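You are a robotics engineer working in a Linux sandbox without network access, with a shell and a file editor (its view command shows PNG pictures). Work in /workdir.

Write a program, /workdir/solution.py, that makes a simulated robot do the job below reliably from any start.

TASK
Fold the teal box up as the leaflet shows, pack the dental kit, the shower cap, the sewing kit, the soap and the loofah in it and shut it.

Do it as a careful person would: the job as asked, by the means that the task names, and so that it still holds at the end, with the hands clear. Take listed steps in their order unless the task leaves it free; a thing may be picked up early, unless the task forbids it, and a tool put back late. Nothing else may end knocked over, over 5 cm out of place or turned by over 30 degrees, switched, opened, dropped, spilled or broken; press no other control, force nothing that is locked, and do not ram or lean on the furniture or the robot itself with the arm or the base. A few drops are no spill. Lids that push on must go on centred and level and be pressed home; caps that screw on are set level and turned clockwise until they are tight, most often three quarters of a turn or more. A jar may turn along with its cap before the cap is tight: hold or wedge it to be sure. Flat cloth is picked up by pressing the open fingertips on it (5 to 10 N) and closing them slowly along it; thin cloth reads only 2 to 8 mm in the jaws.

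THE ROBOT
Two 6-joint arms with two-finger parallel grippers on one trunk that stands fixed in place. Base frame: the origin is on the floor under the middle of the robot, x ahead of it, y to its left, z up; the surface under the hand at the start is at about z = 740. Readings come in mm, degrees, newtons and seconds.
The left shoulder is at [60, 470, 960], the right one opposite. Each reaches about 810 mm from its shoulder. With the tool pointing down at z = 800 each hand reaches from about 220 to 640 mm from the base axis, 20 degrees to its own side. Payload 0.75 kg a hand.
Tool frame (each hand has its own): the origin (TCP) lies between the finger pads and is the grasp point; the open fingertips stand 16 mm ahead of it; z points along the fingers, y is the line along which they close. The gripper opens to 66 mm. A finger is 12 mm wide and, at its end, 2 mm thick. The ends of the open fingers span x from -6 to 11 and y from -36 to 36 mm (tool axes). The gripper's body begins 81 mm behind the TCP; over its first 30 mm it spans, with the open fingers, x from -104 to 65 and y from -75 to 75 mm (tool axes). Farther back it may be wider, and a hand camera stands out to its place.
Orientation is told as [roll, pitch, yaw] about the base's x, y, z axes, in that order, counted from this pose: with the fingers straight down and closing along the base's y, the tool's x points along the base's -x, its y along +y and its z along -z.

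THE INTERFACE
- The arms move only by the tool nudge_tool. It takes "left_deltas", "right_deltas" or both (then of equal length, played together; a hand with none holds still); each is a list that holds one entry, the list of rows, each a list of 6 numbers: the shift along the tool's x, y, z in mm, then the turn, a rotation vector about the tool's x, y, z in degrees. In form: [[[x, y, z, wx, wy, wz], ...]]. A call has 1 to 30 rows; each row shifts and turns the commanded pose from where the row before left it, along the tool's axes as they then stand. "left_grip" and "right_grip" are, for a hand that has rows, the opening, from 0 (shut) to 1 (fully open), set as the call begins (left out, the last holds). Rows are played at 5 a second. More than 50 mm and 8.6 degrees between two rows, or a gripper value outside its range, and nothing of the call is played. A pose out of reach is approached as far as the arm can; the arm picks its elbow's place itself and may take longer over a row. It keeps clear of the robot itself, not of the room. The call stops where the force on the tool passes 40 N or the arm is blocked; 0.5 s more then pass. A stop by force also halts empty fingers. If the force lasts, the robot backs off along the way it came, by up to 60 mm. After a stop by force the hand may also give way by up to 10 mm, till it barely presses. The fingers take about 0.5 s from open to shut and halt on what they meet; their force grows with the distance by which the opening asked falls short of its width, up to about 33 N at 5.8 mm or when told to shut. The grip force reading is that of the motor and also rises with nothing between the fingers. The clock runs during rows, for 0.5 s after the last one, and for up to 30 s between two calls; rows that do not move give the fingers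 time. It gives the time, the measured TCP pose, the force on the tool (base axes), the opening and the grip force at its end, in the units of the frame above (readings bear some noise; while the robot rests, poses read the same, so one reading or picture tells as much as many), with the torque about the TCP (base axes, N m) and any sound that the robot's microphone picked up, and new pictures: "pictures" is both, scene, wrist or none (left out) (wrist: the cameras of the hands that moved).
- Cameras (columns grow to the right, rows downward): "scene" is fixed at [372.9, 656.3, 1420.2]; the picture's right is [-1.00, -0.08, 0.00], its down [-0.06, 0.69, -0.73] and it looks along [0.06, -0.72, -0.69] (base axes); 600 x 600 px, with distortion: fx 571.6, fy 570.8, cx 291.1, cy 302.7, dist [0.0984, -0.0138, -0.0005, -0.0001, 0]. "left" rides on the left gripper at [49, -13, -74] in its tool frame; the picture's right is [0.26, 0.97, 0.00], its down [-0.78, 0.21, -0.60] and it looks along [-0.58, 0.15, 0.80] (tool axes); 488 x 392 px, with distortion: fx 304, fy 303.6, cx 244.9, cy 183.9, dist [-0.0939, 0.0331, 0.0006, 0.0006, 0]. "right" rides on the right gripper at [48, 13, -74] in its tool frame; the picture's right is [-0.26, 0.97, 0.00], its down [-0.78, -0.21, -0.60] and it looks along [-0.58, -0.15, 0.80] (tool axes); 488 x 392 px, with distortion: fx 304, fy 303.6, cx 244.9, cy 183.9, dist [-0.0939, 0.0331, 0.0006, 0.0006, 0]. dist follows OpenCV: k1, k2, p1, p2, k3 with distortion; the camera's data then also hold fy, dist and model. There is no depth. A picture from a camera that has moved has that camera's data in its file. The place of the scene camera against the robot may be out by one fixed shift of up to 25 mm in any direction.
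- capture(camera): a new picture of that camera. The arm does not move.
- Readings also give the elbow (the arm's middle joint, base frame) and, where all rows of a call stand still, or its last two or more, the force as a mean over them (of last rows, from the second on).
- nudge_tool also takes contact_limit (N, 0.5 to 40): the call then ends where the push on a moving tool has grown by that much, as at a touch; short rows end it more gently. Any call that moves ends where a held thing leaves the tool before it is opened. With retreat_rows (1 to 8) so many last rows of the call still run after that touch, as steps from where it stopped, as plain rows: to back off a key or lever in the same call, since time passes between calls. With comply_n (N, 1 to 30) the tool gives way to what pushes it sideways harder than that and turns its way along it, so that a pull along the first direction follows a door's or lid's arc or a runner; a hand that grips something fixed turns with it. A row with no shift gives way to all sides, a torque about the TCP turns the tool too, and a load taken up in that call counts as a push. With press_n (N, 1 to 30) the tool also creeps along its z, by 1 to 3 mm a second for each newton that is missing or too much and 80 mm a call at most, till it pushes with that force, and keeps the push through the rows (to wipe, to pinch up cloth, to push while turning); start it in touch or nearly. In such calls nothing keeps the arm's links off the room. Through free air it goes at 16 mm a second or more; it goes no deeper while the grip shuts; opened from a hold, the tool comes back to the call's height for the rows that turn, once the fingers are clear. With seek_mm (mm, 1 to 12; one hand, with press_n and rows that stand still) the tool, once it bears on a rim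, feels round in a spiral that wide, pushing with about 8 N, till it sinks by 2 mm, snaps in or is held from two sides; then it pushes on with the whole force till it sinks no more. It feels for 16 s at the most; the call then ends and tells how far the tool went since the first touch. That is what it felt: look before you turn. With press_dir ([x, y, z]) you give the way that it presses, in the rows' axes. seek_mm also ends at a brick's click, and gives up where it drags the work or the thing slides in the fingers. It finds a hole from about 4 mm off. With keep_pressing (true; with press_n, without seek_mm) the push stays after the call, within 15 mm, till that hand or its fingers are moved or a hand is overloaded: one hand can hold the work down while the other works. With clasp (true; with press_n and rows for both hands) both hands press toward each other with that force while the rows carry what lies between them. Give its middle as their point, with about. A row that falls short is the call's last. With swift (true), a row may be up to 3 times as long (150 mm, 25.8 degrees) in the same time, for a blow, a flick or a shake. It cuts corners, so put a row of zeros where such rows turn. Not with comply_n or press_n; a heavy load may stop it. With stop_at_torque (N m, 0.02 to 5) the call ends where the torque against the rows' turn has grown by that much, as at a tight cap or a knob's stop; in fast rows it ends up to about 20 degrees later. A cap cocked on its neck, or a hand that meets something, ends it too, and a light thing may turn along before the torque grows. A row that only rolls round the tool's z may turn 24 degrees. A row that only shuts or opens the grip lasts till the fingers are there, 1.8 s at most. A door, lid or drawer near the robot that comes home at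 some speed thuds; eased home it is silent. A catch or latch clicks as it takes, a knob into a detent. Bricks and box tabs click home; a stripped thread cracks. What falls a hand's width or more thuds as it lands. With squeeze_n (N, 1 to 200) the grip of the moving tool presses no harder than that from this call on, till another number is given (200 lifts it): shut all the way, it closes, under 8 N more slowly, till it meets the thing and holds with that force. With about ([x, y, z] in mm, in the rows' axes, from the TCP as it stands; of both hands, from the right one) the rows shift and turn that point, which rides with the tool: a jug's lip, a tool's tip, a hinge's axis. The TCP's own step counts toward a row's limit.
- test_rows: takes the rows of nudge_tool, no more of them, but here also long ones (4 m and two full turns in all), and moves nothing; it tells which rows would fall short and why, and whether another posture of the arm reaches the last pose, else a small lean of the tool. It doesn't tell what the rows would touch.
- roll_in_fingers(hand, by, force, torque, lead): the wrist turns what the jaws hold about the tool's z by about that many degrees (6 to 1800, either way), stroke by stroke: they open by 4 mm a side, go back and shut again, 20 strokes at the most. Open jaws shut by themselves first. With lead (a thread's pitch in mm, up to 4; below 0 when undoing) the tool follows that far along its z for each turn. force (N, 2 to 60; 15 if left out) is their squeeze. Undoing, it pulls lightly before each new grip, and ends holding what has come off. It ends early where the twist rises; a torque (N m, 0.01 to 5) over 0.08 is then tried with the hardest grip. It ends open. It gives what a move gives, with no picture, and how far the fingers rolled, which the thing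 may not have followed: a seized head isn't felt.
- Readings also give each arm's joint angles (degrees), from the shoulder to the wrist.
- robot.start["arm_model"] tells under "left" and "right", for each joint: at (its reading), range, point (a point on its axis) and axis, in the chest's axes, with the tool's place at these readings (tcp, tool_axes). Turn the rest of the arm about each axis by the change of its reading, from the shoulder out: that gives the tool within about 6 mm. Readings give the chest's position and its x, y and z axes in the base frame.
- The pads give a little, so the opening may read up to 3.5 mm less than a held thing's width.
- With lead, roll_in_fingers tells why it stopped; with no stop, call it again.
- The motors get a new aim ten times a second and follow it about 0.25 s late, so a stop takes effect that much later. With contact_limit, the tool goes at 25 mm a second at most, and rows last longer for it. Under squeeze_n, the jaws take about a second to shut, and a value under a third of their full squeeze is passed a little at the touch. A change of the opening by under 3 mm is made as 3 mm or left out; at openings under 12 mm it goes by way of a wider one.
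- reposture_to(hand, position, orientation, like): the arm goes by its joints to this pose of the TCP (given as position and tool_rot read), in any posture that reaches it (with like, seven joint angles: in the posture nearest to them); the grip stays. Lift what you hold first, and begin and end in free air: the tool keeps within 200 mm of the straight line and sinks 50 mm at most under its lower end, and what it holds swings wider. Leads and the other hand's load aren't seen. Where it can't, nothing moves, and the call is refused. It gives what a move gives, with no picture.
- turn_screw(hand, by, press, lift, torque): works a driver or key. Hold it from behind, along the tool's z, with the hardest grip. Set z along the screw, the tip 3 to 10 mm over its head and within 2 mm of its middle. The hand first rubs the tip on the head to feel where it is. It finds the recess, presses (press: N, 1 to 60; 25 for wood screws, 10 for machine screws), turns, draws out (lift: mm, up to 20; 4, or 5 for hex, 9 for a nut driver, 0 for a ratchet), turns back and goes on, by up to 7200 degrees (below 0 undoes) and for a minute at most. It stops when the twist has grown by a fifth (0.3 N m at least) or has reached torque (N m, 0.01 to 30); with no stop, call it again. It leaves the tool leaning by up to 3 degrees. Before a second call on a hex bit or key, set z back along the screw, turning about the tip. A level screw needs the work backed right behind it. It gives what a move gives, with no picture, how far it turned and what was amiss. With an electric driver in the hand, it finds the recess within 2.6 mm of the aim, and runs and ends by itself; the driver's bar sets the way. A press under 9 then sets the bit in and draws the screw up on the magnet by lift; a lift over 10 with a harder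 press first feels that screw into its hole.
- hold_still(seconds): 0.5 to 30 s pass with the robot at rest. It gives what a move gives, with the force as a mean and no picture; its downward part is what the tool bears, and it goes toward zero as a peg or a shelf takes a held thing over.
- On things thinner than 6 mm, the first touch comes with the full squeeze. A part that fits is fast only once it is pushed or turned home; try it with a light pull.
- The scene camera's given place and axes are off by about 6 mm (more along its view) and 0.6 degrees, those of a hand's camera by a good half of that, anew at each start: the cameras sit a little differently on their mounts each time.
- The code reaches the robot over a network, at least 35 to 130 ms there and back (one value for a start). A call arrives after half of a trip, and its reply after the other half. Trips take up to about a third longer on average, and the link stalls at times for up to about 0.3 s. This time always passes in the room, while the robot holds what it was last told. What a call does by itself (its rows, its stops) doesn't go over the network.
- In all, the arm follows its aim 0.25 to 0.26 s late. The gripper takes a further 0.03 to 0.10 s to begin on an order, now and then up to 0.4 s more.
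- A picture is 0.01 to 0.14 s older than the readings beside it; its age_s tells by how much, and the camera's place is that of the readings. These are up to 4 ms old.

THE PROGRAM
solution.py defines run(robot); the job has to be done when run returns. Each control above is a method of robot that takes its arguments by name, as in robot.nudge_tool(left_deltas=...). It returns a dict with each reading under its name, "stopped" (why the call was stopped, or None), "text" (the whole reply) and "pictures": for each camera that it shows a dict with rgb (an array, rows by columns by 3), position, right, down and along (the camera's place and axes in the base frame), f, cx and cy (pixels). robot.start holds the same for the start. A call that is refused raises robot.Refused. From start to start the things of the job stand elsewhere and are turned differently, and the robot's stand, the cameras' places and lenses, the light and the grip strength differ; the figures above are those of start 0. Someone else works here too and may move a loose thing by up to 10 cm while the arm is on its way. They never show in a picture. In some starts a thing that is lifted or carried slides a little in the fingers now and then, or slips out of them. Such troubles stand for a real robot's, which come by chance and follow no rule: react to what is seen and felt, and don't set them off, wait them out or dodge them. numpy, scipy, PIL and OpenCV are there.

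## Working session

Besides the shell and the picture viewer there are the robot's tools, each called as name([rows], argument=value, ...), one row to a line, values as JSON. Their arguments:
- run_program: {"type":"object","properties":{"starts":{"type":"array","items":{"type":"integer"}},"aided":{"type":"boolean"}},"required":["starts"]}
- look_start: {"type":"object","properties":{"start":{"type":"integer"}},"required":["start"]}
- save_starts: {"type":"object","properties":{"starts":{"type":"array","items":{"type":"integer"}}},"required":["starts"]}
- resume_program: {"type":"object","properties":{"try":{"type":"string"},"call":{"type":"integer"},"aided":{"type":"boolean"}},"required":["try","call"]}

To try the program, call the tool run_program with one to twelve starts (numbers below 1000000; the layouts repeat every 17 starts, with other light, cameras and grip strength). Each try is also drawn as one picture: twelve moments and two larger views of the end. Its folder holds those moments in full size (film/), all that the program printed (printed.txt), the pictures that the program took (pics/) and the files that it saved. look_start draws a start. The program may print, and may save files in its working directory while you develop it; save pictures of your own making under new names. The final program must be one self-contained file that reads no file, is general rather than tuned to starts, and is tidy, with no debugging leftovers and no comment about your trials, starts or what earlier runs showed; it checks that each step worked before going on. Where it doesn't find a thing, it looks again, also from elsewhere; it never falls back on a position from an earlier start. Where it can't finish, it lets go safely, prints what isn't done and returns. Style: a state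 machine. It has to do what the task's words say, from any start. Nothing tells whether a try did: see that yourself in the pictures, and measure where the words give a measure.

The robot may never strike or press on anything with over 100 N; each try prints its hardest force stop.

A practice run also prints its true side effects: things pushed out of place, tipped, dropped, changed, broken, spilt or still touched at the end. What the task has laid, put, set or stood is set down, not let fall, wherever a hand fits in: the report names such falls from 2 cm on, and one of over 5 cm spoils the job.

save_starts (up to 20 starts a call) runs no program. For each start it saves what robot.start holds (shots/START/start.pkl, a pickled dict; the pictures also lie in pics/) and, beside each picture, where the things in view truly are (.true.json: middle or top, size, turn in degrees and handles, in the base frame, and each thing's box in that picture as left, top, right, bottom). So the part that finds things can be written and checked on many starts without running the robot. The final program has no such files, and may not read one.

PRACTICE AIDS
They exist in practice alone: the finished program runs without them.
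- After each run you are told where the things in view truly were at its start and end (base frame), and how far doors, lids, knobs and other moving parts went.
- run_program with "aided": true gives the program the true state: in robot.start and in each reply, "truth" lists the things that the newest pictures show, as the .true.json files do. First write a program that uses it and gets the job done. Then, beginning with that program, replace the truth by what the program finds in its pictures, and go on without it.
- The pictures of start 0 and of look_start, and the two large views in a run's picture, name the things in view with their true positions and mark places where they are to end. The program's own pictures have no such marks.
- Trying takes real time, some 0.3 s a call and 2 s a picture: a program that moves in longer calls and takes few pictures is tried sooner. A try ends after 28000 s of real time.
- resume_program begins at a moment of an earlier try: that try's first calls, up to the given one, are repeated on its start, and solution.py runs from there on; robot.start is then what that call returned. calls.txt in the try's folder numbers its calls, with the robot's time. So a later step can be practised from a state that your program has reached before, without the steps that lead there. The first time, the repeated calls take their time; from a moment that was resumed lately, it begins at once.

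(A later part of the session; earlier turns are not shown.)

```bash
cd /workdir && cat src/p3_vision.py
```

```text
# ------------------------------------------------------------------ seeing

def hulls(mask):
    """The mask with each patch filled out to its convex hull, over lettering."""
    filled = np.zeros(mask.shape, np.uint8)
    joined = cv2.morphologyEx(np.uint8(mask), cv2.MORPH_CLOSE, np.ones((5, 5)))
    for patch in cv2.findContours(joined, cv2.RETR_EXTERNAL, cv2.CHAIN_APPROX_SIMPLE)[0]:
        cv2.fillConvexPoly(filled, cv2.convexHull(patch), 1)
    return filled > 0


def grown(seeds, mask):
    """The seeds with those patches of the mask that consist of them to a good part."""
    _, labels = cv2.connectedComponents(np.uint8(seeds | mask), connectivity=4)
    share = np.bincount(labels.ravel(), seeds.ravel()) / np.maximum(np.bincount(labels.ravel()), 1)
    return seeds | (share > .12)[labels]


class View:
    """A picture freed of its lens's distortion."""

    def __init__(self, camera, picture, arm=None):
        self.camera = camera
        self.K = np.array([[picture['f'], 0, picture['cx']], [0, picture.get('fy', picture['f']), picture['cy']], [0, 0, 1.]])
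        rgb = cv2.undistort(np.ascontiguousarray(picture['rgb']), self.K, np.array(picture.get('dist', np.zeros(5)), float))
        self.rgb = cv2.GaussianBlur(rgb.astype(np.float32), (0, 0), .7)
        self.given = rigid(picture['position'], np.column_stack([picture[k] for k in ('right', 'down', 'along')]))
        if arm:
            self.q, self.mount = arm.q, inv(arm.reported) @ self.given
        self.maps = {}

    def pose(self, errors):
        """Where the camera truly is, given the errors of its mount (6) and of its arm's joints (6)."""
        if self.camera == 'scene':
            return self.given @ twist(errors)
        return fk(self.camera, self.q + errors[6:]) @ self.mount @ twist(errors)

    def project(self, pose, points):
        p = (points - pose[:3, 3]) @ (pose[:3, :3] @ self.K.T)
        return p[..., :2] / np.maximum(p[..., 2:], 1e-3)

    def painted(self, paint):
        """How strongly each pixel shows the paint, and its verdict: 1 this paint, -1 another, about 0 if it cannot be told."""
        if paint not in self.maps:
            hue, saturation, value = cv2.split(cv2.cvtColor(self.rgb, cv2.COLOR_RGB2HSV))
            warm = self.rgb[..., 0] - self.rgb[..., 2]
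            coloured = saturation * value > .25 * value + 5
            if paint is None:
                strength, mine = -value, (value < 110) & (warm > .22 * value + 2)
            else:
                strength = self.rgb @ np.float32(cosd(paint.hue - np.array([0, 120, 240])) * 2 / 3)
                mine = (abs(wrap(hue - paint.hue)) < paint.slack) & (saturation * value > paint.saturation * value + 4)
            other = (value > 110) | (warm > .2 * value + 2) | coloured
            if paint and paint.glossy:
                mine = grown(mine, (abs(wrap(hue - paint.hue)) < paint.slack) & (saturation > paint.saturation * np.interp(value, (170, 220), (1, .4))))
                other = np.where(other & (value < 230), 1, .2) * ~hulls(mine)
            self.maps[paint] = strength, np.where(mine, 1, -1. * other).astype(np.float32)
        return self.maps[paint]

    def paleness(self):
        """High on the table, lower on the yellower walls and floor, and 0 on things that are dark or cold in colour."""
        warmth = np.log((self.rgb[..., 0] + 5) / (self.rgb[..., 2] + 5))
        return np.clip(.38 - warmth, -.25, .25) * (self.rgb.max(-1) > 70) * (warmth > 0)

    def edges(self, paint, pose, points, out, search):
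        """The paint's borders near these silhouette points: which have one, where it is, and its normal (shorter from close by)."""
        strength, verdict = self.painted(paint)
        at = self.project(pose, points)
        normal = self.project(pose, points + .1 * out) - at
        coarse = np.clip(300 / norm(points - pose[:3, 3]), 1, 3)[:, None]
        normal *= coarse / (norm(normal)[:, None] + 1e-9)
        steps = np.arange(-search - 3, search + 3.1, .5)
        n = np.flatnonzero(((at > 0) & (at < verdict.shape[::-1])).all(1))
        x, y = np.moveaxis(at[n, None] + steps[:, None] * normal[n, None], -1, 0)
        s, v = map_coordinates(strength, [y, x], order=1), map_coordinates(verdict, [y, x], order=0)
        fall = s[:, 4:-8] - s[:, 8:-4]
        good = (v[:, :-12] > 0) & (v[:, 12:] < 0) & (fall > 6)
        good[:, 1:-1] &= (fall[:, 1:-1] >= fall[:, :-2]) & (fall[:, 1:-1] >= fall[:, 2:])
        good[:, [0, -1]] = False
        k = np.where(good, fall / (1 + abs(steps[6:-6]) / search), 0).argmax(1)
        found = np.flatnonzero(k)
        n, k = n[found], k[found]
        a, b, c = (fall[found, k + i] for i in (-1, 0, 1))
        offset = steps[k + 6] + .25 * (a - c) / (a - 2 * b + c - 1e-6)
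        return n, at[n] + offset[:, None] * normal[n], normal[n] / coarse[n] ** 2


class Sight:
    """Finds things in views, and the errors of the cameras' places along with them."""
    MOUNT, JOINTS, STAND = [4, 4, 7, .4, .4, .4], [1.5, .5, .5, 2, 2, 2], [15, 15, 15, .7, .7, .7]
    PRIOR = {'left': np.r_[MOUNT, JOINTS], 'right': np.r_[MOUNT, JOINTS], 'scene': np.array(STAND)}

    def __init__(self):
        self.errors = {camera: 0. * prior for camera, prior in self.PRIOR.items()}

    def pose(self, view):
        return view.pose(self.errors[view.camera])

    def match(self, judge, views, samples, state, radius, turn, step):
        """Tries places around a state; samples(state, eye) gives points where judge(view) should be high, and where low."""
        best = None
        for step in (step, step / 3):
            size = max(norm(np.concatenate(samples(state, self.pose(views[0])[:3, 3]))[:, :2] - state[:2]).mean(), step)
            turns = np.linspace(-turn, turn, 2 * int(np.ceil(np.radians(turn) * size / step)) + 1)
            shifts = np.c_[grid(*[np.arange(-(radius // step), radius // step + 1) * step] * 2, [0])]
            score = np.zeros((len(turns), len(shifts)), np.float32)
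            for view in views:
                pose = self.pose(view)
                blur = .4 * step * view.K[0, 0] / max(norm(state[:3] - pose[:3, 3]), 250)
                verdict = cv2.GaussianBlur(judge(view), (0, 0), blur)
                P = pose[:3, :3] @ view.K.T
                moved = np.float32((shifts + state[:3] - pose[:3, 3]) @ P)
                for sign, points in zip((1, -1), samples(state, pose[:3, 3])):
                    points = points[::1 + len(points) // 60] - state[:3]
                    for i, turned in enumerate(np.float32(apply(rot('z', turns), points) @ P)):
                        x, y, z = (moved[:, None, k] + turned[:, k] for k in range(3))
                        z = np.maximum(z, 1e-3)
                        score[i] += sign * cv2.remap(verdict, x / z, y / z, cv2.INTER_NEAREST).mean(1)
            i, j = np.unravel_index(score.argmax(), score.shape)
            state, best = state.copy(), score[i, j]
            state[:2] += shifts[j, :2]
            state[3] += turns[i]
            radius, turn = step, min(turn, np.degrees(step / size))
        return state, best

    def find(self, shape, views, state, radius, turn, step):
        """The rough place of a shape within this radius and turn of a state, and how well it matches."""
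        def samples(s, eye):
            frames = shape.frames(s)
            n, out = shape.silhouette(frames, eye)
            points = shape.rim_points(frames)[n]
            return points - .8 * step * out, points + .8 * step * out
        return self.match(lambda view: view.painted(shape.paint)[1], views, samples, state, radius, turn, step)

    def find_leaflet(self, views, state, radius, turn):
        face = [apply(LEAFLET_FACE, np.c_[p, np.zeros(len(p))]) for p in (LEAFLET_INK, LEAFLET_PAPER)]
        return self.match(lambda view: view.painted(LEAFLET_PAINT)[1], views, lambda s, eye: [apply(stand(s), p) for p in face], state, radius, turn, 9)

    def find_desk(self, views, state):
        """The table's middle and its heading away from the robot."""
        def rim(half):
            return np.c_[np.r_[grid((-1, 1), np.linspace(-.95, .95, 15)), grid(np.linspace(-.95, .95, 14), (-1, 1))] * half, np.zeros(58)]

        for radius, turn, step in ((330, 35, 24), (12, 1, 6)):
            state = self.match(View.paleness, views, lambda s, eye: [apply(stand(s), rim(DESK + d)) for d in (-step - 8, step + 8)], state, radius, turn, step)[0]
        return state

    def fit(self, shape, views, state, modes, searches, calibrate=False):
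        """Fits a shape's silhouettes to the pictures, changing its state along the given modes.

        Gives the state, the share of each mode's uncertainty that remains, and the number of rim points that agree.
        """
        cameras = list(self.errors) if calibrate else []
        z = np.concatenate([np.zeros(len(modes))] + [self.errors[c] / self.PRIOR[c] for c in cameras])
        cuts = np.cumsum([len(modes)] + [len(self.errors[c]) for c in cameras])

        def model(z):
            parts = np.split(z, cuts)
            errors = {**self.errors, **{c: e * self.PRIOR[c] for c, e in zip(cameras, parts[1:])}}
            frames = shape.frames(state + parts[0] @ modes)
            return frames, shape.rim_points(frames), [view.pose(errors[view.camera]) for view in views], errors

        def misses(z):
            _, points, poses, _ = model(z)
            return np.concatenate([((view.project(pose, points[n]) - at) * normal).sum(1)
                                   for view, pose, (n, at, normal) in zip(views, poses, seen)])

        for search in searches:
            frames, points, poses, _ = model(z)
            seen = []
            for view, pose in zip(views, poses):
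                n, out = shape.silhouette(frames, pose[:3, 3])
                found, at, normal = view.edges(shape.paint, pose, points[n], out, search)
                seen.append((n[found], at, normal))
            r = misses(z)
            J = np.column_stack([(misses(z + dz) - r) / .01 for dz in .01 * np.eye(len(z))])
            step = 0 * z
            for _ in range(6):
                weight = .3 / (1 + ((r + J @ step) / max(search / 4, .7)) ** 2) / max(search / 4, 1)
                H = J.T @ (weight[:, None] * J) + np.eye(len(z))
                step = -np.linalg.solve(H, J.T @ (weight * r) + z)
            z = z + step
        self.errors = model(z)[3]
        return state + z[:len(modes)] @ modes, np.sqrt(np.diag(inv(H)))[:len(modes)], int((abs(r + J @ step) < 1.5).sum())

    def follow(self, shape, views, state, radius, turn, bends=[]):
        """Where a shape is now: near its last place, unless it fits clearly better elsewhere within the radius."""
        step = min(14, shape.outlines[0].max() / 3)
        fits = [self.fit(shape, views, guess, shape.modes(x=8, y=8, yaw=4) + bends, (24, 16, 10, 6, 4, 3))
                for guess in (state, self.find(shape, views, state, radius, turn, step)[0])]
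        near, far = self.agreement(shape, views, [f[0] for f in fits])
        return fits[int(far > near + max(.03 * abs(near), 2))]

    def agreement(self, shape, views, states):
        """For each state, the pixels of the shape's paint that it covers, less those of other colours."""
        scores = np.zeros(len(states))
        for view in views:
            pose, verdict = self.pose(view), view.painted(shape.paint)[1][2::6, 2::6]
            y, x = np.nonzero(verdict)
            rays = np.c_[6 * x + 2, 6 * y + 2, np.ones(len(x))] @ (pose[:3, :3] @ inv(view.K)).T
            weight = np.clip((pose[2, 3] - TABLE - 50) / 220, .2, 1) ** 2
            scores += [weight * verdict[y, x] @ shape.covers(shape.frames(s), pose[:3, 3], rays) for s in states]
        return scores
```

```bash
cd /workdir && cat src/p4_motion.py src/p5_strokes.py
```

```text
# ------------------------------------------------------------------ moving

MID = (0, 0, TIP)
NO_LOAD = (0, 0, 0, *MID)


class Arm:
    """Turns wanted true tool poses and pushes into commands for soft joints with friction."""
    FRICTION = np.array([.17, .71, .48, .2, .23, .19])
    SAG = np.array([0, -.16, -.07, -.3, -.5, 0])
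    STIFFNESS = np.radians([90, 255, 250, 45, 70, 20]) * 1000

    def __init__(self, name, reading):
        self.name = name
        self.offsets = np.zeros(6)
        self.opening = OPEN
        self.read(reading)
        self.restart()
        self.command = self.setpoint(self.aim, self.load)

    def read(self, reading):
        turn = Rotation.from_euler('xyz', reading[self.name + '_tool_rot'], degrees=True).as_matrix()
        self.reported = rigid(reading[self.name + '_position'], turn) @ DOWN
        self.q = ik(self.name, self.reported)
        self.width = reading[self.name + '_gripper_width']
        self.force = np.linalg.norm(reading[self.name + '_wrist_force'])

    def restart(self):
        """After a stop the robot goes on from where it is."""
        self.command, self.sure = self.reported, False
        self.aim = self.pose()
        self.bias = np.zeros(3)
        self.way = np.zeros(6)
        self.load = np.array(NO_LOAD, float)
        self.last = self.q.copy()

    def pose(self):
        return fk(self.name, self.q + self.offsets)

    def error(self):
        return self.pose()[:3, 3] - self.aim[:3, 3]

    def trim(self):
        """Makes up for the error that the tool has in free air."""
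        self.bias = self.bias - np.clip(self.error(), -6, 6)

    def setpoint(self, M, load):
        """The command that brings the tool to M while it pushes with a load (force, point in the tool frame)."""
        q = ik(self.name, shift(*self.bias) @ M)
        waist, elbow, fore, wrist, tool = links(self.name, q)
        points = np.array([F[:3, 3] for F in (waist, waist, elbow, fore, fore, fore)])
        axes = np.array([F[:3, k] for F, k in ((waist, 2), (waist, 1), (waist, 1), (fore, 2), (fore, 1), (tool, 2))])
        masses = ((points[0] + points[2]) / 2, .8, 2), ((points[2] + points[3]) / 2, .7, 3), (points[3] + M[:3, :3] @ [-6, 0, 80], .8, 6)
        weight = sum(kg * np.cross(at - points, [0, 0, -9.81e-3]) * (np.arange(6) < n)[:, None] for at, kg, n in masses)
        give = np.cross(axes, apply(M, load[3:]) - points) @ load[:3] / self.STIFFNESS
        q -= self.offsets
        moved = abs(q - self.last) > .06
        self.way = np.where(moved, np.sign(q - self.last), self.way)
        self.last = np.where(moved, q, self.last)
        return fk(self.name, q + give + self.SAG * (weight * axes).sum(1) + self.FRICTION * self.way)

    def commands(self, path, load):
        """Commands along a path, over which the load changes evenly to the given one."""
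        begin = self.load
        self.load = begin if load is None else np.array(load, float)
        out = [self.command]
        for i, M in enumerate(path):
            out += line(out[-1], self.setpoint(M, begin + (self.load - begin) * (i + 1) / len(path)), 49, 8.5)
        self.aim = path[-1]
        return out[1:]


def route(hand, A, B, room, wanted=22):
    """Rows from A to B that keep room(poses) at the wanted mm, or at what the ends have; None if there are none."""
    rng = np.random.default_rng(0)
    t = np.linspace(0, 1, 25)[:, None]
    lifts = np.array([0, 40, 90, 150, 220])[:, None] * np.linspace(0, 1, 7)
    up, down = ik(hand, shift(z=lifts) @ A), ik(hand, shift(z=lifts[:, ::-1]) @ B)
    swerves = np.r_[np.zeros((1, 6)), rng.normal(size=(40, 6)) * [16, 12, 12, 20, 15, 30] * rng.uniform(.3, 1.3, (40, 1))]
    tries = np.array([np.r_[u[:-1], u[-1] + t * (d[0] - u[-1]) + np.sin(np.pi * t) * s, d[1:]] for u, d in zip(up, down) for s in swerves])
    poses = fk(hand, tries)
    turn = np.degrees(np.arccos(np.clip((np.einsum('...ij,...ij', poses[:, 1:, :3, :3], poses[:, :-1, :3, :3]) - 1) / 2, -1, 1)))
    rows = np.cumsum(np.c_[np.zeros(len(tries)), np.maximum(norm(np.diff(poses[..., :3, 3], axis=1)) / 42, turn / 7.6) + 1e-6], 1)
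    first, last = room(np.array([A, B]))
    need = np.minimum(wanted, np.minimum(first + 3 * rows, last + 3 * (rows[:, -1:] - rows)) - 2)
    for batch in np.split(np.argsort(rows[:, -1]), [2, 12, 50]):
        for k in batch[(room(poses[batch]) >= need[batch]).all(1)][:1]:
            at = np.linspace(0, rows[k, -1], int(rows[k, -1]) + 2)[1:]
            return list(fk(hand, np.column_stack([np.interp(at, rows[k], q) for q in tries[k].T])))


class Hands:
    """Both arms, with the cameras."""

    def __init__(self, robot):
        self.robot = robot
        self.arm = {h: Arm(h, robot.start) for h in HANDS}
        self.cargo = {h: np.zeros((0, 4)) for h in HANDS}
        self.clicks = 0
        self.take(robot.start)
        self.mount = {v.camera: v.mount for v in self.views if v.camera in HANDS}

    def take(self, reply):
        self.clicks += reply['text'].count('click')
        if 'left_position' in reply:
            self.readings = reply
            for arm in self.arm.values():
                arm.read(reply)
        self.views = [View(c, p, self.arm.get(c)) for c, p in (reply.get('pictures') or {}).items()]
        return reply

    def capture(self, *cameras):
        views = []
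        for camera in cameras:
            self.take(self.robot.capture(camera=camera))
            views += self.views
        return views

    def settle(self, hand):
        """Rows are relative, and stops change the robot's command; in free air a move by the joints sets it anew."""
        arm = self.arm[hand]
        if arm.sure and norm(arm.error()) < 5:
            return
        turn = Rotation.from_matrix((arm.command @ DOWN)[:3, :3]).as_euler('xyz', degrees=True)
        with contextlib.suppress(self.robot.Refused):
            self.take(self.robot.reposture_to(hand=hand, position=arm.command[:3, 3].tolist(), orientation=turn.tolist(),
                                              like=self.readings[hand + '_joint angles']))
            arm.sure = True

    def move(self, paths, loads={}, grips={}, **options):
        """Plays a path for each given hand; raises Blocked where the robot stops."""
        commands = {h: self.arm[h].commands(path, loads.get(h)) for h, path in paths.items()}
        n = max(map(len, commands.values()))
        for i in range(0, n, 30):
            args = {k: v for k, v in options.items() if v is not None}
            for h, c in commands.items():
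                arm = self.arm[h]
                c = [arm.command] + (c + c[-1:] * (n - len(c)))[i:i + 30]
                args[h + '_deltas'] = [[untwist(inv(A) @ B).tolist() for A, B in zip(c, c[1:])]]
                arm.command = c[-1]
                if grips.get(h) is not None:
                    args[h + '_grip'] = grips[h] / OPEN
                    arm.opening = grips[h]
            reply = self.take(self.robot.nudge_tool(**args))
            if reply['stopped'] or 'out of reach' in reply['text']:
                for h in paths:
                    if reply['stopped'] or h + ' hand out of reach' in reply['text']:
                        self.arm[h].restart()
                raise Blocked(reply['stopped'] or 'out of reach')
        return reply

    def go(self, hand, *goals, mm=25., deg=6., least=1, load=None, grip=None, **options):
        """Takes one hand through some poses in straight lines."""
        path = [self.arm[hand].aim]
        for goal in goals:
            path += line(path[-1], goal, mm, deg, least)
        return self.move({hand: path[1:]}, {hand: load}, {hand: grip}, **options)

    def stay(self, hand, rows, **options):
        return self.go(hand, self.arm[hand].aim, least=rows, **options)

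    def room(self, hand, poses, blocks, other=None, opening=OPEN):
        """How far (mm) a hand at these poses keeps from its limits, the blocks and the other arm."""
        balls = arm_balls(hand, poses, np.r_[hand_balls(opening), self.cargo[hand]])
        room = np.minimum(reach(hand, poses, self.arm[hand].offsets) + 8, gap(balls, blocks + [TABLE_TOP]))
        if other is not None:
            room = np.minimum(room, apart(arm_balls(hand, poses), arm_balls(OTHER[hand], other)) - 6)
        return room

    def rest(self, hand, blocks):
        """A pose on the hand's own side, out of the other's way."""
        x, y, z, spin = grid((270, 330, 400), (260, 340, 420, 500), (930, 1000), range(0, 360, 30)).T
        poses = shift(x, y * np.sign(SHOULDER[hand][1]), z) @ rot('z', spin) @ DOWN
        return poses[np.argmax(np.minimum(self.room(hand, poses, blocks), 40) + y / 30 - self.effort(hand, poses) / 4)]

    def travel(self, goals, blocks, grips={}):
        """Takes one hand or both through free air to their goals, by way of their rests if need be."""
        if self.cross(goals, blocks, grips):
            return
        for h in goals:
            self.cross({h: self.rest(h, blocks)}, blocks, {})
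        if not self.cross(goals, blocks, grips):
            raise Failed('no free way for the ' + ' and '.join(goals) + ' hand')

    def cross(self, goals, blocks, grips):
        """Moves the hands together if they can, else in turn; tells whether there was a way."""
        now = {h: self.arm[h].aim for h in HANDS}
        opening = {h: max(self.arm[h].opening, grips.get(h, 0)) for h in HANDS}

        def way(h, other):
            if other is None or apart(arm_balls(h, goals[h]), arm_balls(OTHER[h], other)) > 8:
                return route(h, now[h], goals[h], lambda poses: self.room(h, poses, blocks, other, opening[h]))

        def plans():
            if len(goals) == 2:
                paths = {h: way(h, None) for h in HANDS}
                if all(paths.values()):
                    n = max(map(len, paths.values()))
                    balls = [arm_balls(h, np.array(p + p[-1:] * (n - len(p)))) for h, p in paths.items()]
                    room = apart(*balls)
                    if room.min() >= min(35, room[0] - 1, room[-1] - 1):
                        yield [paths]
                for h, g in OTHER.items():
                    yield [{h: way(h, now[g])}, {g: way(g, goals[h])}]
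            else:
                yield [{h: way(h, now[OTHER[h]]) for h in goals}]

        for plan in plans():
            if all(all(paths.values()) for paths in plan):
                for h in goals:
                    self.arm[h].bias = np.zeros(3)
                for paths in plan:
                    self.move({h: p + p[-1:] for h, p in paths.items()}, dict.fromkeys(paths, NO_LOAD), grips)
                    for h in paths:
                        self.settle(h)
                return True
        return False

    def outlooks(self, hand, target, distances):
        """Tool poses from which the hand's camera looks down at a point."""
        heading, lean, spin, distance = grid(range(0, 360, 45), (8, 25, 42), range(0, 360, 30), distances).T
        M = rot('z', heading) @ rot('y', lean) @ rot('z', spin) @ DOWN
        camera = M @ self.mount[hand]
        M[:, :3, 3] = target - camera[:, :3, 3] - distance[:, None] * camera[:, :3, 2]
        return M[camera[:, 2, 2] < -.55]

    def effort(self, hand, poses):
        """About how many rows it takes to get to these poses."""
        arm = self.arm[hand]
        return (abs(ik(hand, poses) - ik(hand, arm.aim)) / [5, 5, 6, 9, 8, 8]).max(-1)
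# ------------------------------------------------------------------ the folds
# A stroke is given in the frame of a crease: u across it and out, v along it, w up.

OUTER, INNER = (0, OPEN / 2, TIP), (0, -OPEN / 2 - 1, TIP)
ACROSS = rigid((0, 0, 0), [[0, 1, 0], [1, 0, 0], [0, 0, -1]])
ROLL = 16

# The hand goes through the poses while its point pushes with the force; then it does what the duty names.
Move = namedtuple('Move', 'poses force point grip mm rows duty')


def move(*poses, force=(0, 0, 0), point=OUTER, grip=None, mm=6, rows=1, duty=None):
    return Move(poses, np.array(force, float), np.array(point, float), grip, mm, rows, duty)


def pad(u, v, w, lean=0, roll=0, yaw=0, point=OUTER):
    """The tool pose that has this point of a finger at u, v, w, with the jaws across the crease."""
    return shift(u, v, w) @ rot('z', yaw) @ rot('x', roll) @ rot('y', lean) @ ACROSS @ shift(*-np.array(point, float))


def at_rest(angle):
    """The angle to which a crease springs back from this one."""
    return .585 * angle - 4.5


def corner(s):
    """The corner of the fingertip that has got under the card."""
    return 6 * s, OPEN / 2, TIP - 12 * sind(ROLL)


def on_edge(u, w, lean, s):
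    return pad(u, 12.5 * s, w, lean, -ROLL * s, 10 * s, corner(s))


def on_face(r, angle, s, lean=7):
    lean, roll = np.interp(angle, (105, 165), (lean, max(25, lean + 8))), np.interp(angle, (105, 165), (ROLL, 10))
    return pad(r * cosd(angle) + 1.5 * sind(angle), 6 * s, 1.5 + r * sind(angle) - 1.5 * cosd(angle), lean, -roll * s)


def get_under(length, s, push, lean=7):
    """One corner of a fingertip lifts the card's edge by friction, and the other walks in under it."""
    first, u, w = (-6 * s, OPEN / 2, TIP), length - push / 4, 12 * sind(ROLL)

    def at(u, w, roll, yaw=-10):
        return pad(u, 0, w, lean, roll * s, yaw * s, first)

    return [move(at(length + 12, 45, 3), grip=OPEN),
            move(at(length + 8, 12, 3), mm=9, duty='aim'),
            move(at(length + 7, 0, 3), mm=4),
            move(force=(0, 0, -6), point=first, rows=2, duty='feel'),
            move(at(length + 7, 2, 3), at(length + 1, -.5, 3), point=first, mm=2),
            move(at(u, 0, 3), force=(-push, 0, -4), point=first, mm=2, rows=3, duty='edge'),
            move(at(u, w / 2, -ROLL / 2), force=(-push, 0, -3), point=first, duty='stay low'),
            move(at(u, w, -ROLL), force=(-push, 0, -3), point=first, duty='stay low'),
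            move(at(u, w, -ROLL, 0), on_edge(u, w + 1, lean, s), force=(-push, 0, 0), point=corner(s), mm=25, duty='rise')]


def lift(length, start, s, push, lean):
    """Raises a panel by its edge from where it rests to 55 degrees."""
    def at(angle, out=0):
        return on_edge((length - 2) * cosd(angle) + 1.5 * sind(angle) + out, length * sind(angle), lean + min(8, angle / 1.5), s)

    first = np.degrees(5 / length)
    if start < first:
        moves = get_under(length, s, push, lean)
    else:
        below = max(min(start, 55) - 2 * first, first / 2)
        moves = [move(shift(z=55) @ at(below, 12), grip=OPEN), move(at(below, 12), mm=12)]
    angles = [a for a in (2 * first, 3.2 * first, 25, 35, 45, 55) if a > min(start, 54)]
    return moves + [move(*map(at, angles), force=(-.8 * push, 0, 0), point=corner(s), mm=length / 13)]


def bend(length, r, start, top, press, s, lean):
    """Folds a short panel over to the top angle, so that it springs back to about upright."""
    moves = lift(length, start, s, 10, lean)
    for angles, force in (((78,), (-5, 0, -1)), ((95, 115), (-6, 0, -3)), ((130, 145), (-4, 0, -6)), ((160, 176), (-1, 0, -press))):
        if angles[0] < top:
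            moves.append(move(*[on_face(r, min(a, top), s, lean) for a in angles], force=force))
    last = moves[-1]
    back = [on_face(r, a, s, lean) for a in (150, 125, 100, 80, 60) if at_rest(top) - 30 < a < top]
    return moves + [move(force=last.force, rows=10, duty='gauge'), move(*back, mm=10), move(shift(z=60) @ back[-1], mm=25)]


def twist_ear(start, turn, tilt):
    """Pinches an ear by its upper edge and twists it far round; u, v, w are those of its upright hinge."""
    def at(angle, w=38):
        return rot('z', angle * turn) @ pad(0, 40 * turn, w, roll=tilt * turn, point=MID)

    start = min(start + 15, 80) if start > 10 else -20
    return [move(at(start, 85), grip=60 if start < 60 else 36),
            move(at(start, 62), mm=9, duty='aim'),
            move(at(start), mm=9),
            move(grip=0, rows=3, duty='pinched'),
            move(*map(at, np.linspace(start, 168, 12)[1:]), mm=25),
            move(rows=8, duty='pinched'),
            move(*map(at, np.linspace(168, 90, 6)[1:]), mm=25),
            move(grip=30, rows=2),
            move(at(90, 95), mm=25)]


def raise_front(front, turn, s):
    """Breaks the double crease at the top of the front wall, then raises the wall."""
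    def at(u, w, lean):
        return pad(u, 6 * s, w, lean, -8 * s)

    if turn > 25:
        u = max(51 * cosd(front) + 57 * cosd(front + turn), 56) + 14
        moves = [move(at(u, 90, 8), grip=OPEN), move(at(u, 22, 8), at(62, 30, 5), mm=10)]
    else:
        moves = get_under(107.7, s, 7) + [
            move(on_edge(105, 12, 10, s), on_edge(102, 24, 15, s), on_edge(96, 36, 15, s), force=(-5, 0, 0), point=corner(s), mm=5),
            move(on_edge(84, 40, 8, s), on_edge(74, 38, 5, s), force=(-7, 0, -2), point=corner(s), mm=5)]
    return moves + [move(at(55, 37, 0), at(33, 32, 4), force=(-6, 0, -2), mm=5),
                    move(force=(-5, 0, -2), rows=3),
                    move(at(50, 35, 6), at(74, 28, 12), at(68, 12, 20), mm=9),
                    move(at(58, 4, 22), force=(-5, 0, -1), mm=5),
                    move(at(56, 9, 22), at(53, 17, 22), force=(-7, 0, 3), mm=5),
                    move(at(48, 29, 22), at(40, 39, 22), at(27, 49, 22), force=(-7, 0, -1.5), mm=5),
                    move(at(50, 40, 18), at(66, 28, 12), mm=12),
                    move(at(70, 110, 12), mm=25)]


def roll_over(front, roll):
    """One finger holds the front wall upright while the other rolls the inner wall over the ears and into the slots."""
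    def outer(u, w, lean, opening):
        return pad(u, 0, w, lean, roll, point=(0, opening / 2, TIP))

    def under(angle):
        r = np.interp(angle, (20, 85), (46, 41))
        return outer(r * cosd(angle), 1.5 + r * sind(angle), np.interp(angle, (10, 85), (20, 42)), OPEN)

    def astride(opening, w, lean=0, u=1.5, force=(0, 0, 0), **options):
        return move(outer(u, w, lean, max(opening, 10)), grip=opening, force=force, point=MID, **options)

    start = np.clip(front - 12, 8, 50)
    clear = under(start) @ shift(y=9)
    return [move(clear @ shift(z=-85), grip=OPEN),
            move(clear @ shift(z=-55), mm=10, duty='aim'),
            move(clear, mm=12),
            move(*map(under, np.linspace(start, 85, 7)), force=(-5, 0, 0)),
            *[astride(opening, 42, 42, 3, (-5, 0, -1)) for opening in (59, 52, 45, 39)],
            astride(39, 43, 24, 2, (-4, 0, -2)),
            astride(39, 37, 4, force=(-2, 0, -6)),
            astride(32, 30, force=(-2, 0, -8), rows=3),
            astride(32, 5, force=(-2, 0, -7), mm=4),
            astride(22, 5, force=(-1, 0, -4), rows=3),
            astride(13, 5, force=(0, 0, -3), rows=3),
            astride(0, 5, rows=3),
            move(outer(1.5, 5, 7, 10), outer(1.5, 5, -10, 10), point=MID, grip=0, rows=6, duty='click'),
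            move(rows=2, duty='gripped'),
            move(grip=30, rows=2),
            move(outer(1.5, 20, 0, 10), outer(1.5, 80, 0, 10), mm=20)]


def press_home(v, roll):
    """Presses the top of the front wall down until its tabs click."""
    def at(w):
        return pad(-7, v, w + 2 * abs(sind(roll)), 0, roll, 90, MID)

    return ([move(at(85), grip=0), move(at(65), mm=7, duty='aim'), move(at(55), mm=4)] +
            [move(force=(0, 0, -n), point=MID, rows=4) for n in (12, 22)] + [move(at(65), mm=5), move(at(110), mm=25)])


def tip_up(start, lean, roll):
    """Bends the crease of the back wall, which is held flat, by pushing the tray over by its front wall."""
    def at(angle, out=0):
        return shift(*apply(rot('y', angle), (-175 - out, 0, 35))) @ pad(0, 0, 1.5, -np.interp(angle, (0, 90), (40, lean)), roll, point=MID)

    def push(*angles, force=8, **options):
        return move(*map(at, angles), force=apply(rot('y', angles[-1]), (force, 0, 0)), point=MID, **options)

    moves = [move(shift(z=60) @ at(start, 16), grip=0), move(at(start, 16), mm=12, duty='aim'), move(at(start), mm=4), push(start, rows=3)]
    moves += [push(a - 10, a, mm=11) for a in (15, 35, 55, 75, 92) if a > start + 10]
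    return moves + [push(93, rows=8), push(85, 75, 65, force=6, mm=14), push(55, 45, force=4, mm=12),
                    move(at(45, 12), mm=4), move(shift(z=50) @ at(45, 30), mm=25)]


def shut_lid(back, lid, roll):
    """Draws the lid over by its far corner, squeezes the flap in behind the front wall and presses the lid home."""
    def on(back, lid, inset, lean=0, opening=OPEN):
        a = back + lid
        u = 51.1 * cosd(back) + (163.1 - inset) * cosd(a) + 1.5 * sind(a)
        w = 1.5 + 51.1 * sind(back) + (163.1 - inset) * sind(a) - 1.5 * cosd(a)
        return pad(u, 0, w, lean, roll, point=(0, opening / 2 + 1, TIP))

    def hook(back, lid):
        return shift(z=-22) @ on(back, lid, 0) if back + lid < 90 else on(back, lid, 24)

    def tuck(angle, opening, force=(0, 0, 0), **options):
        angle = max(angle, back + lid)
        return move(on(87, angle - 87, 50, 149 - angle + .6 * (opening - 49), opening), grip=opening, force=force, point=MID, mm=4, **options)

    swing = [(b, l) for b, l in ((55, 3), (65, 7), (75, 10), (85, 12), (90, 22), (90, 34), (90, 43), (90, 52)) if b + l > back + lid]
    if swing:
        start = shift(10) @ hook(back, lid)
        moves = [move(shift(z=80) @ start, grip=OPEN), move(start, mm=15), move(*[hook(*k) for k in swing], force=(-1, 0, -.5), mm=16)]
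    else:
        moves = [move(shift(z=70) @ on(back, lid, 50), grip=OPEN), move(shift(z=25) @ on(back, lid, 50), mm=12)]
    if back + lid < 170:
        moves += [tuck(145, OPEN, np.multiply((1.5, 0, -1.5), bool(swing)), duty='aim'),
                  tuck(148, 58, (4, 0, -2.5), rows=4),
                  tuck(150, 49, (6, 0, -3.5), rows=4, duty='squeeze'),
                  tuck(154, 49, (6, 0, -3), rows=3, duty='squeeze'),
                  tuck(159, 49, (6, 0, -3), rows=3),
                  tuck(169, 49, (6, 0, -2), duty='sunk'),
                  tuck(170, OPEN, (0, 0, -1))]
    return moves + [move(on(90, 85, 48, 5), force=(0, 0, -1.5), mm=4, rows=3, duty='aim'),
                    move(on(90, 89.5, 48, 7), force=(0, 0, -1.5), mm=3),
                    move(force=(0, 0, -1.5), rows=20, duty='release'),
                    move(shift(z=8) @ on(90, 90, 48, 7), mm=4),
                    move(shift(z=90) @ on(90, 90, 48, 7), mm=25)]
```

```bash
cd /workdir && cat src/p6_plan.py
```

```text
# ------------------------------------------------------------------ planning

SIDES = ['right', 'left']
EARS = [f'{side}_{end}_ear' for end in ('front', 'back') for side in SIDES]
TRAY = SIDES + EARS + ['front', 'top', 'inner']
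LID_PARTS = ['right_wing', 'left_wing', 'flap']
STAGES = [SIDES, EARS, ['front'], ['inner'], ['tabs'], ['back'], LID_PARTS]
WALL_TOP = 54.1
ENOUGH, AMPLE = 12, 20

Stroke = namedtuple('Stroke', 'frame moves flip cost')
Plan = namedtuple('Plan', 'score margin hand stroke hold')


def poses_of(stroke):
    return stroke.frame @ np.array([M for m in stroke.moves for M in m.poses]) @ rot('z', stroke.flip)


def pressing(spots, tilts):
    """Poses in which the shut fingers stand on these spots, with the spot and the tilt of each."""
    turns = np.r_[grid([0], [0], range(0, 360, 90)), grid(range(0, 360, 45), tilts, range(0, 360, 90))]
    heading, tilt, spin = np.tile(turns, (len(spots), 1)).T
    spots = np.repeat(spots, len(turns), 0)
    return shift(*spots.T) @ shift(z=5 * sind(tilt)) @ rot('z', heading) @ rot('y', tilt) @ rot('z', spin) @ shift(z=TIP) @ DOWN, spots, tilt


def snagging(poses):
    """Whether fingers in these poses lie so flat that their thin ends would catch in the card."""
    return abs(poses[..., 2, 1]) > .6


def slippery(poses):
    """Whether fingers that stand in these poses touch with their smooth flank instead of their pads."""
    return poses[..., 2, 0] < -.4


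def places_of(rows):
    """The frames of footprints at rows of x, y and yaw."""
    return shift(rows[..., 0], rows[..., 1], TABLE) @ rot('z', rows[..., 2])


def tipping(state, tilt):
    """The states of the box while it is rocked about its back crease to this tilt."""
    return [BOX.state(state, tilt=t) for t in np.linspace(state[4], tilt, int(np.ceil(abs(tilt - state[4]) / 4)) + 1)]


def wall_grips(state):
    """Poses that pinch a standing wall of the box, in the frame of its base, each with a cost."""
    walls = [(side, 0, state[BOX.index(side)]) for side in SIDES if state[BOX.index(side)] > 65]
    if state[BOX.index('top')] > 80:
        walls.append(('front', -3.4, 90))
    level = BOX.state(unplaced(state), tilt=0)
    return [(BOX.crease(level, wall) @ rot('y', 90 - angle) @ pad(u, v, 30, roll=roll, point=MID) @ rot('z', flip),
             abs(v) / 25 + abs(roll) / 10 + 5 * (wall == 'front'))
            for wall, u, angle in walls for v, roll, flip in grid((-45, 0, 45), range(-45, 46, 15), (0, 180))]


class Step:
    """One fold of the box in this state: the strokes that make it, and where the other hand may hold the box down.

    All is given in the frame of the box's footprint.
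    """

    def __init__(self, name, state):
        self.name = name
        self.before = BOX.state(unplaced(state), tilt=state[BOX.index('back')] * (name in LID_PARTS + ['back']))
        self.strokes, self.spots, self.press, self.tilts = [], None, 0, (20, 35, 50)
        self.swept, self.failures, self.clearance = [], [], 3
        kind = ('side' if name in SIDES else 'ear' if name in EARS else 'lid_part' if name in LID_PARTS else name)
        self.after = BOX.state(self.before, **getattr(self, 'design_' + kind)())
        self.states = [self.before, *self.swept, self.after]
        self.keys = np.array([P[np.linspace(0, len(P) - 1, 14).round().astype(int)] for P in map(poses_of, self.strokes)])
        self.cost = np.array([[s.cost] for s in self.strokes], float)
        self.pair = 99 + 0 * self.cost
        if self.press:
            self.choose_holds()

    def vary(self, failures):
        """Shakes up the costs, so that what has failed is tried in another way."""
        self.cost = self.cost + np.random.default_rng(failures).uniform(0, 6 * min(failures, 2), self.cost.shape)

    def angle(self, part):
        return self.before[BOX.index(part)]

    def achieved(self, state, lenient):
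        """Whether the box in this state shows the fold."""
        def angle(*parts):
            return sum(state[BOX.index(part)] for part in parts)

        if self.name in ('inner', 'tabs'):
            return angle('front') > 78 and angle('top', 'inner') > 160
        if self.name == 'shut':
            return angle('back', 'lid') > 174 and angle('flap') > 80
        least = {'front': 12, 'back': 24, 'flap': 40}.get(self.name, 85.5 if self.name in SIDES and not lenient else 80)
        return angle(self.name) > least and (self.name != 'front' or angle('top', 'inner') > 48)

    def add(self, frame, moves, cost=0):
        self.strokes += [Stroke(frame, moves, flip, cost) for flip in (0, 180)]

    def sweep(self, part, passed, failed):
        self.swept += [BOX.state(self.before, **{part: a}) for a in passed]
        self.failures += [BOX.state(self.before, **{part: a}) for a in failed]

    def design_side(self):
        crease = BOX.crease(self.before, self.name)
        for v, s, lean in itertools.product((-58, 0, 58), (1, -1), (7, 22)):
            self.add(crease @ shift(y=v - 6 * s), bend(51.5, 42, self.angle(self.name), 166, 15, s, lean), abs(v) / 30 + lean / 5)
        self.spots, self.press = grid(range(-60, 61, 30), (-110, -60, -30, 0, 30, 60, 110), [3]), 22
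        self.sweep(self.name, (45, 125, 165), range(0, 80, 12))
        return {self.name: 88, self.name + '_front_ear': -36, self.name + '_back_ear': -36}

    def design_ear(self):
        x, y = BOX.hinges[BOX.names.index(self.name)][:2, 3]
        turn = np.sign(x * y)
        for tilt in (0, 12):
            self.add(shift(x, y) @ rot('z', 0 if x > 0 else 180), twist_ear(self.angle(self.name), turn, tilt), tilt / 6)
        self.spots, self.press = grid((-75, -35, 0, 35, 75), (-178, -155, -115, -55, -20, 20, 55, 115, 160, 200), [3]), 15
        self.sweep(self.name, (30, 160), range(-40, 60, 15))
        return {self.name: 90}

    def design_front(self):
        for v, s in itertools.product((-12, 0, 12), (1, -1)):
            moves = raise_front(self.angle('front'), self.angle('top') + self.angle('inner'), s)
            self.add(BOX.crease(self.before, 'front') @ shift(y=v - 6 * s), moves, abs(v) / 8)
        self.spots, self.press = grid(range(-60, 61, 20), (0, 20, 40, 55), [3]), 20
        self.swept = [BOX.state(self.before, front=60, top=45, inner=20)]
        self.failures = [BOX.state(self.before, front=f, top=t, inner=t) for f in (0, 25) for t in (0, 12, 25, 40) if f + t < 65]
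        return dict(front=29, top=45, inner=20)

    def design_inner(self):
        for v, roll in itertools.product((-10, 0, 10), (-12, 0, 12)):
            self.add(BOX.crease(self.before, 'front') @ shift(y=v), roll_over(self.angle('front'), roll), abs(v) / 6 + abs(roll) / 4)
        self.spots, self.press = grid(range(-60, 61, 20), (15, 35, 55), [3]), 20
        self.swept = [BOX.state(self.before, front=88, top=45, inner=20)]
        self.failures = [BOX.state(self.before, front=f, top=t, inner=t) for f in (20, 45, 65, 80) for t in (33, 52, 70)]
        return dict(front=90, top=82, inner=97)

    def design_tabs(self):
        for v, roll in itertools.product((-20, 0, 20), (-20, 0, 20)):
            self.add(BOX.crease(self.before, 'front') @ shift(y=v), press_home(v, roll), abs(v) / 10 + abs(roll) / 4)
        self.failures = [BOX.state(self.before, front=f, top=50, inner=55) for f in (45, 60, 80)]
        return dict(front=90, top=90, inner=90)

    def design_back(self):
        def tipped(*angles):
            return [BOX.state(self.before, back=a, tilt=a) for a in angles]

        crease = BOX.crease(tipped(0)[0], 'back')
        for v, lean, roll in itertools.product((-35, 0, 35), (15, 40), (-25, 0, 25)):
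            self.add(crease @ shift(y=v), tip_up(max(0, self.angle('back')), lean, roll), abs(v) / 20 + abs(roll) / 8 + lean / 20)
        self.spots, self.press, self.tilts = grid((-18, 0, 18), (108, 116), [3]), 20, (35, 50)
        self.swept, self.failures = tipped(25, 70, 92), tipped(0, 12, 24, 48) + [BOX.state(self.before, back=45, tilt=0)]
        return dict(back=36, tilt=36)

    def design_lid_part(self):
        self.before[BOX.index('lid')] = 0
        top, offsets = (105, (-45, 0, 45)) if self.name == 'flap' else (172, (-20, 0, 20))
        for v, s, lean in itertools.product(offsets, (1, -1), (7, 22)):
            self.add(BOX.crease(self.before, self.name) @ shift(y=v), bend(43.3, 32, self.angle(self.name), top, 9, s, lean), abs(v) / 30 + lean / 5)
        self.spots, self.press = grid(range(-60, 61, 30), (195, 220, 250, 275) + (110, 160) * (self.name != 'flap'), [3]), 20
        self.sweep(self.name, (45, 90, top), range(0, int(at_rest(top)) - 10, 12))
        return {self.name: at_rest(top)}

    def design_shut(self):
        for v, roll in itertools.product((-45, -15, 15, 45), (-24, -12, 0, 12, 24)):
            moves = shut_lid(self.angle('back'), self.angle('lid'), roll)
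            self.add(BOX.crease(self.before, 'back') @ shift(y=v), moves, abs(v) / 30 + abs(roll) / 5)
        self.spots, self.press, self.tilts, self.clearance = grid(range(-45, 46, 15), [-82.5], [WALL_TOP]), 16, (50, 62), 6
        self.swept = [BOX.state(self.before, back=90, lid=a, flap=f) for a, f in ((0, 58), (30, 58), (56, 58), (66, 90), (80, 90))]
        self.failures = [BOX.state(self.before, back=b, lid=a, flap=90 if a + b > 160 else 58) for b in (47, 70, 88) for a in range(0, 85, 10)]
        if self.angle('back') + self.angle('lid') > 160:
            self.before[BOX.index('flap')] = 90
        return dict(back=90, lid=90, flap=90, right_wing=92, left_wing=92)

    def within_reach(self, places):
        """A quick test of places for the box: whether the wrists could be near enough to the shoulders."""
        def near(hand, poses):
            wrists = poses[..., :3, 3] - HAND * poses[..., :3, 2]
            shoulders = np.einsum('nji,nj->ni', places[:, :3, :3], SHOULDER[hand] - places[:, :3, 3])
            return np.any([(norm(shoulders[:, None] - w) < 592).all(1) for w in wrists], 0)

        return np.any([near(hand, self.keys) & (near(other, self.holds[::3, None]) if self.press else True) for hand, other in OTHER.items()], 0)

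    def choose_holds(self):
        """Keeps the poses of the holding hand that are clear of the card and of the working hand."""
        holds, spots, tilt = pressing(self.spots, self.tilts)
        balls = hand_balls(0)
        card = [block for s in self.states[:-1] for block in BOX.blocks(s)]
        clear = gap(placed(balls[balls[:, 2] < 0], holds), card + [(shift(z=-500), TABLE_TOP[1])]) >= self.clearance
        clear &= ~snagging(holds)
        holds, spots, tilt = holds[clear], spots[clear], tilt[clear]
        hull, radii = placed(HULL, holds)
        pair = np.array([np.min([apart(placed(HULL, M), (hull, radii)) for M in keys[::2]], 0) for keys in self.keys])
        offside = np.array([abs(apply(inv(s.frame), spots)[:, 1]) for s in self.strokes]) * (self.name not in EARS)
        pair[offside > (62 if self.name == 'shut' else 90)] = -99
        used = pair.max(0) >= ENOUGH
        self.holds, self.spots, self.pair = holds[used], spots[used], pair[:, used]
        self.cost = self.cost + (tilt / 7 + offside / 8 + 10 * slippery(holds))[:, used]


class Chart:
    """The places to which the box in this state can slide, as rows of x, y and yaw, with the ways there."""

    def __init__(self, room, state):
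        self.room, self.state, self.walled = room, state, bool(wall_grips(state))
        here = state[[0, 1, 3]]
        cells = grid(range(-30, 31), range(-45, 46), range(-30, 31) if self.walled else [0])
        rows = here + cells * [16, 16, 6]
        reached = np.min([norm(rows[:, :2] - at[:2]) for at in SHOULDER.values()], 0) < 760
        cells = cells[reached & (rows[:, 0] > min(230, here[0] - 1)) & (abs(rows[:, 1] - 60) < max(330, abs(here[1] - 60) + 1)) | ~cells.any(1)]
        cells = cells[np.argsort(norm(cells), kind='stable')]
        clear = room.fits(state, places_of(here + cells * [16, 16, 6]))
        free = clear >= min(6, clear[0] - 2)
        self.rows = here + cells[free] * [16, 16, 6]
        i, j = cKDTree(cells[free]).query_pairs(1.8, output_type='ndarray').T
        lengths = norm((self.rows[i] - self.rows[j]) * [1, 1, 2]) * (1 + 6 / np.clip(clear[free][j], 2, 30))
        graph = csr_matrix((lengths, (i, j)), shape=(len(self.rows),) * 2)
        self.far, self.before = csgraph.dijkstra(graph, False, 0, return_predecessors=True)

    def way(self, k):
        """The states of the box along a smooth way to a place."""
        way = [k]
        while way[-1]:
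            way.append(self.before[way[-1]])
        way = self.rows[way[::-1]]
        for _ in range(30 * (len(way) > 2)):
            smooth = (way[:-2] + way[1:-1] + way[2:]) / 3
            ok = self.room.fits(self.state, places_of(smooth)) >= np.minimum(self.room.fits(self.state, places_of(way[1:-1])), 16)
            way[1:-1][ok] = smooth[ok]
        return [BOX.state(self.state, x=x, y=y, yaw=yaw) for x, y, yaw in way]


class Room:
    """The table with what stands on it; tells where the box may lie and how the hands can work on it."""

    def __init__(self, desk, leaflet, offsets):
        self.desk, self.board, self.offsets = stand(desk), [], offsets
        behind = walls(self.desk, {0: DESK[0] - 10, 90: DESK[1] - 10, -90: DESK[1] - 10})
        self.fixtures = leaflet_blocks(stand(leaflet), 10) + [wall for wall in behind if gap((np.array([*SHOULDER.values()]), 600), [wall]) < 0]

    def inside(self, points):
        """How far points lie within the table's edges."""
        return (DESK - abs(apply(inv(self.desk), points)[..., :2])).min(-1)

    def fits(self, state, places):
        """The room (mm) around the box in this state when its footprint is at these places."""
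        if len(places) > 2000:
            return np.concatenate([self.fits(state, part) for part in np.array_split(places, len(places) // 1000)])
        rim = BOX.rim_points(BOX.frames(unplaced(state)))[::7]
        raised = rim[rim[:, 2] > 12]
        room = gap((apply(places, rim), 0), self.fixtures + self.board + [COLUMN])
        if len(raised):
            room = np.minimum(room, gap((apply(places, raised), 0), [DECK]))
        middle = (0, 200 if state[4] > 20 else 0, 0)
        return np.minimum(room, self.inside(apply(places, [middle])[..., 0, :]) - 50)

    def free(self, hand, poses, opening=OPEN, board=True):
        """The room left to a hand at work, which keeps off the board too unless it works there."""
        room = reach(hand, poses, self.offsets[hand])
        near = room > 0
        balls = arm_balls(hand, poses[near], hand_balls(opening))
        room[near] = np.minimum(room[near], gap(balls, self.fixtures + self.board * board) + 4)
        return room

    def plan(self, step, place, least=ENOUGH, thorough=True):
        """The best way to do a step with the box at this place, if there is one."""
        keys, plans = place @ step.keys, []
        tips = apply(keys, [MID])[..., 0, :]
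        footed = np.where(tips[..., 2] < TABLE + 12, self.inside(tips) - 10, 99).min(1)
        for hand, other in OTHER.items():
            margin = np.minimum(np.minimum(self.free(hand, keys).min(1) * unbroken(hand, keys), footed)[:, None], step.pair)
            if step.press:
                margin[:, (margin.max(0) < least) | (self.inside(apply(place, step.spots)) < 25)] = -99
                used = margin.max(0) >= least
                margin[:, used] = np.minimum(margin[:, used], self.free(other, place @ step.holds[used], 0))
            score = np.where(margin < least, -np.inf, np.minimum(margin, 28) - step.cost)
            for k in np.argsort(-score, axis=None)[:30 if thorough else 1]:
                i, j = np.unravel_index(k, score.shape)
                if score[i, j] == -np.inf:
                    break
                hold, m = step.holds[j] if step.press else None, min(margin[i, j], 28)
                if step.press and thorough:
                    m = min(m, apart(arm_balls(hand, keys[i]), arm_balls(other, place @ hold)).min())
                if m >= least:
                    plans.append(Plan(m - step.cost[i, j], m, hand, step.strokes[i], hold))
        return max(plans, key=lambda p: p.score, default=None)

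    def roomy(self, states, chart):
        """The numbers of the places on a chart where these states of the box fit, shuffled, each with a value."""
        places = places_of(chart.rows)
        clear = np.where(np.isfinite(chart.far), 30., 0)
        for s in states:
            ok = clear >= ENOUGH
            clear[ok] = np.minimum(clear[ok], self.fits(s, places[ok]))
        fitting = np.random.default_rng(0).permutation(np.flatnonzero(clear >= ENOUGH))
        return fitting, (clear / 3 - chart.far / 35)[fitting]

    def workplaces(self, step, chart):
        """Values and numbers of places on a chart where a step can be done."""
        places, rated = places_of(chart.rows), []
        fitting, values = self.roomy(step.states[::-1], chart)
        near = step.within_reach(places[fitting])
        for k, value in zip(fitting[near][:2000], values[near]):
            plan = len(rated) < 120 and self.plan(step, places[k], AMPLE - 4, False)
            if plan:
                rated.append((value + 2 * plan.score, k))
        return [(value, k) for value, k in sorted(rated, reverse=True)[:60] if self.plan(step, places[k], AMPLE - 4)]

    def ranked(self, rated, steps, chart):
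        """The numbers of rated places, the best first: those where as many of these steps as may be can follow."""
        def worth(value, k):
            plans = (self.suits(step, places_of(chart.rows[k]), AMPLE - 4, False) for step in steps)
            return value + sum(6 + plan.score / 3 for plan in itertools.takewhile(bool, plans))

        return [k for _, k in sorted(rated, key=lambda pair: -worth(*pair))]

    def suits(self, step, place, least=ENOUGH, thorough=True):
        """Like plan, where the box also has room for the step."""
        if min(self.fits(s, place[None])[0] for s in step.states) >= least - 8:
            return self.plan(step, place, least, thorough)

    def best_hand(self, paths, costs, opening, board=True):
        """The hand and the number of the path that it can follow best, if there is any."""
        margins = np.array([self.free(hand, paths, opening, board).min(1) * unbroken(hand, paths) for hand in HANDS])
        score = np.where(margins >= ENOUGH, np.minimum(margins, 28) - costs, -np.inf)
        h, k = np.unravel_index(score.argmax(), score.shape)
        return (HANDS[h], k) if score[h, k] > -np.inf else None

    def legs(self, states):
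        """Hands with their paths that pinch a wall and take the box through these states, and the state after each."""
        grips, costs = map(np.array, zip(*wall_grips(states[0])))
        paths = np.array([BOX.frames(s)[0] for s in states]) @ grips[:, None]
        legs, first = [], 0
        while first < len(states) - 1:
            margins = np.array([self.free(hand, paths[:, first:], 36) for hand in HANDS])
            jumps = np.array([abs(np.diff(ik(hand, paths[:, first:]), axis=1)).max(-1) > 60 for hand in HANDS])
            margins = np.minimum.accumulate(np.where(np.insert(jumps, 0, False, -1), 0, margins), -1)
            steady = [s[4] in (states[0][4], states[-1][4]) for s in states[first:]]
            ends = np.flatnonzero((margins >= ENOUGH + 2).any((0, 1)) & steady)
            if not ends.any() or len(legs) == 4:
                return None
            h, k = np.unravel_index(np.argmax(np.minimum(margins[..., ends[-1]], 28) - costs - 99 * (margins[..., ends[-1]] < ENOUGH)), margins.shape[:2])
            legs.append((HANDS[h], paths[k, first:first + ends[-1] + 1], states[first + ends[-1]]))
            first += ends[-1]
        return legs

    def slide(self, spots, way, blocks, gripping):
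        """A hand and its path that set the shut fingers on one of the spots, clear of the blocks, and take them along a way."""
        poses, spots, tilt = pressing(spots, (15, 30, 42, 52))
        clear = np.min([gap(placed(hand_balls(0), shift(z=z) @ poses), blocks) for z in (0, 15, 30)], 0)
        usable = (clear > 3) & (gap(placed(hand_balls(0)[1:7], poses), [TABLE_TOP]) > 0) & ~((slippery(poses) | snagging(poses)) & gripping)
        cost = tilt / 6 + norm(spots - spots.mean(0)) / 25 - np.minimum(clear, 18)
        paths = shift(*way.T) @ poses[usable, None]
        best = usable.any() and self.best_hand(paths[:, ::max(1, len(way) // 4)], cost[usable], 0, False)
        return (best[0], paths[best[1]]) if best else None

    def shove(self, board, heading, distance, blocks):
        """A hand and its path that push the board by its edge, in line with its middle."""
        slant = abs(np.array([cosd(heading - board[3]), sind(heading - board[3])]))
        k = np.argmax(slant / BOARD.size[:2])
        if slant[k] < cosd(29):
            return None
        way = np.array([cosd(heading), sind(heading), 0])
        spot = board[:3] - way * (BOARD.size[k] / 2 + 16) / slant[k]
        return self.slide(spot[None], np.linspace(0, distance + 11 / slant[k], 9)[:, None] * way, blocks + BOARD.blocks(board), False)
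```

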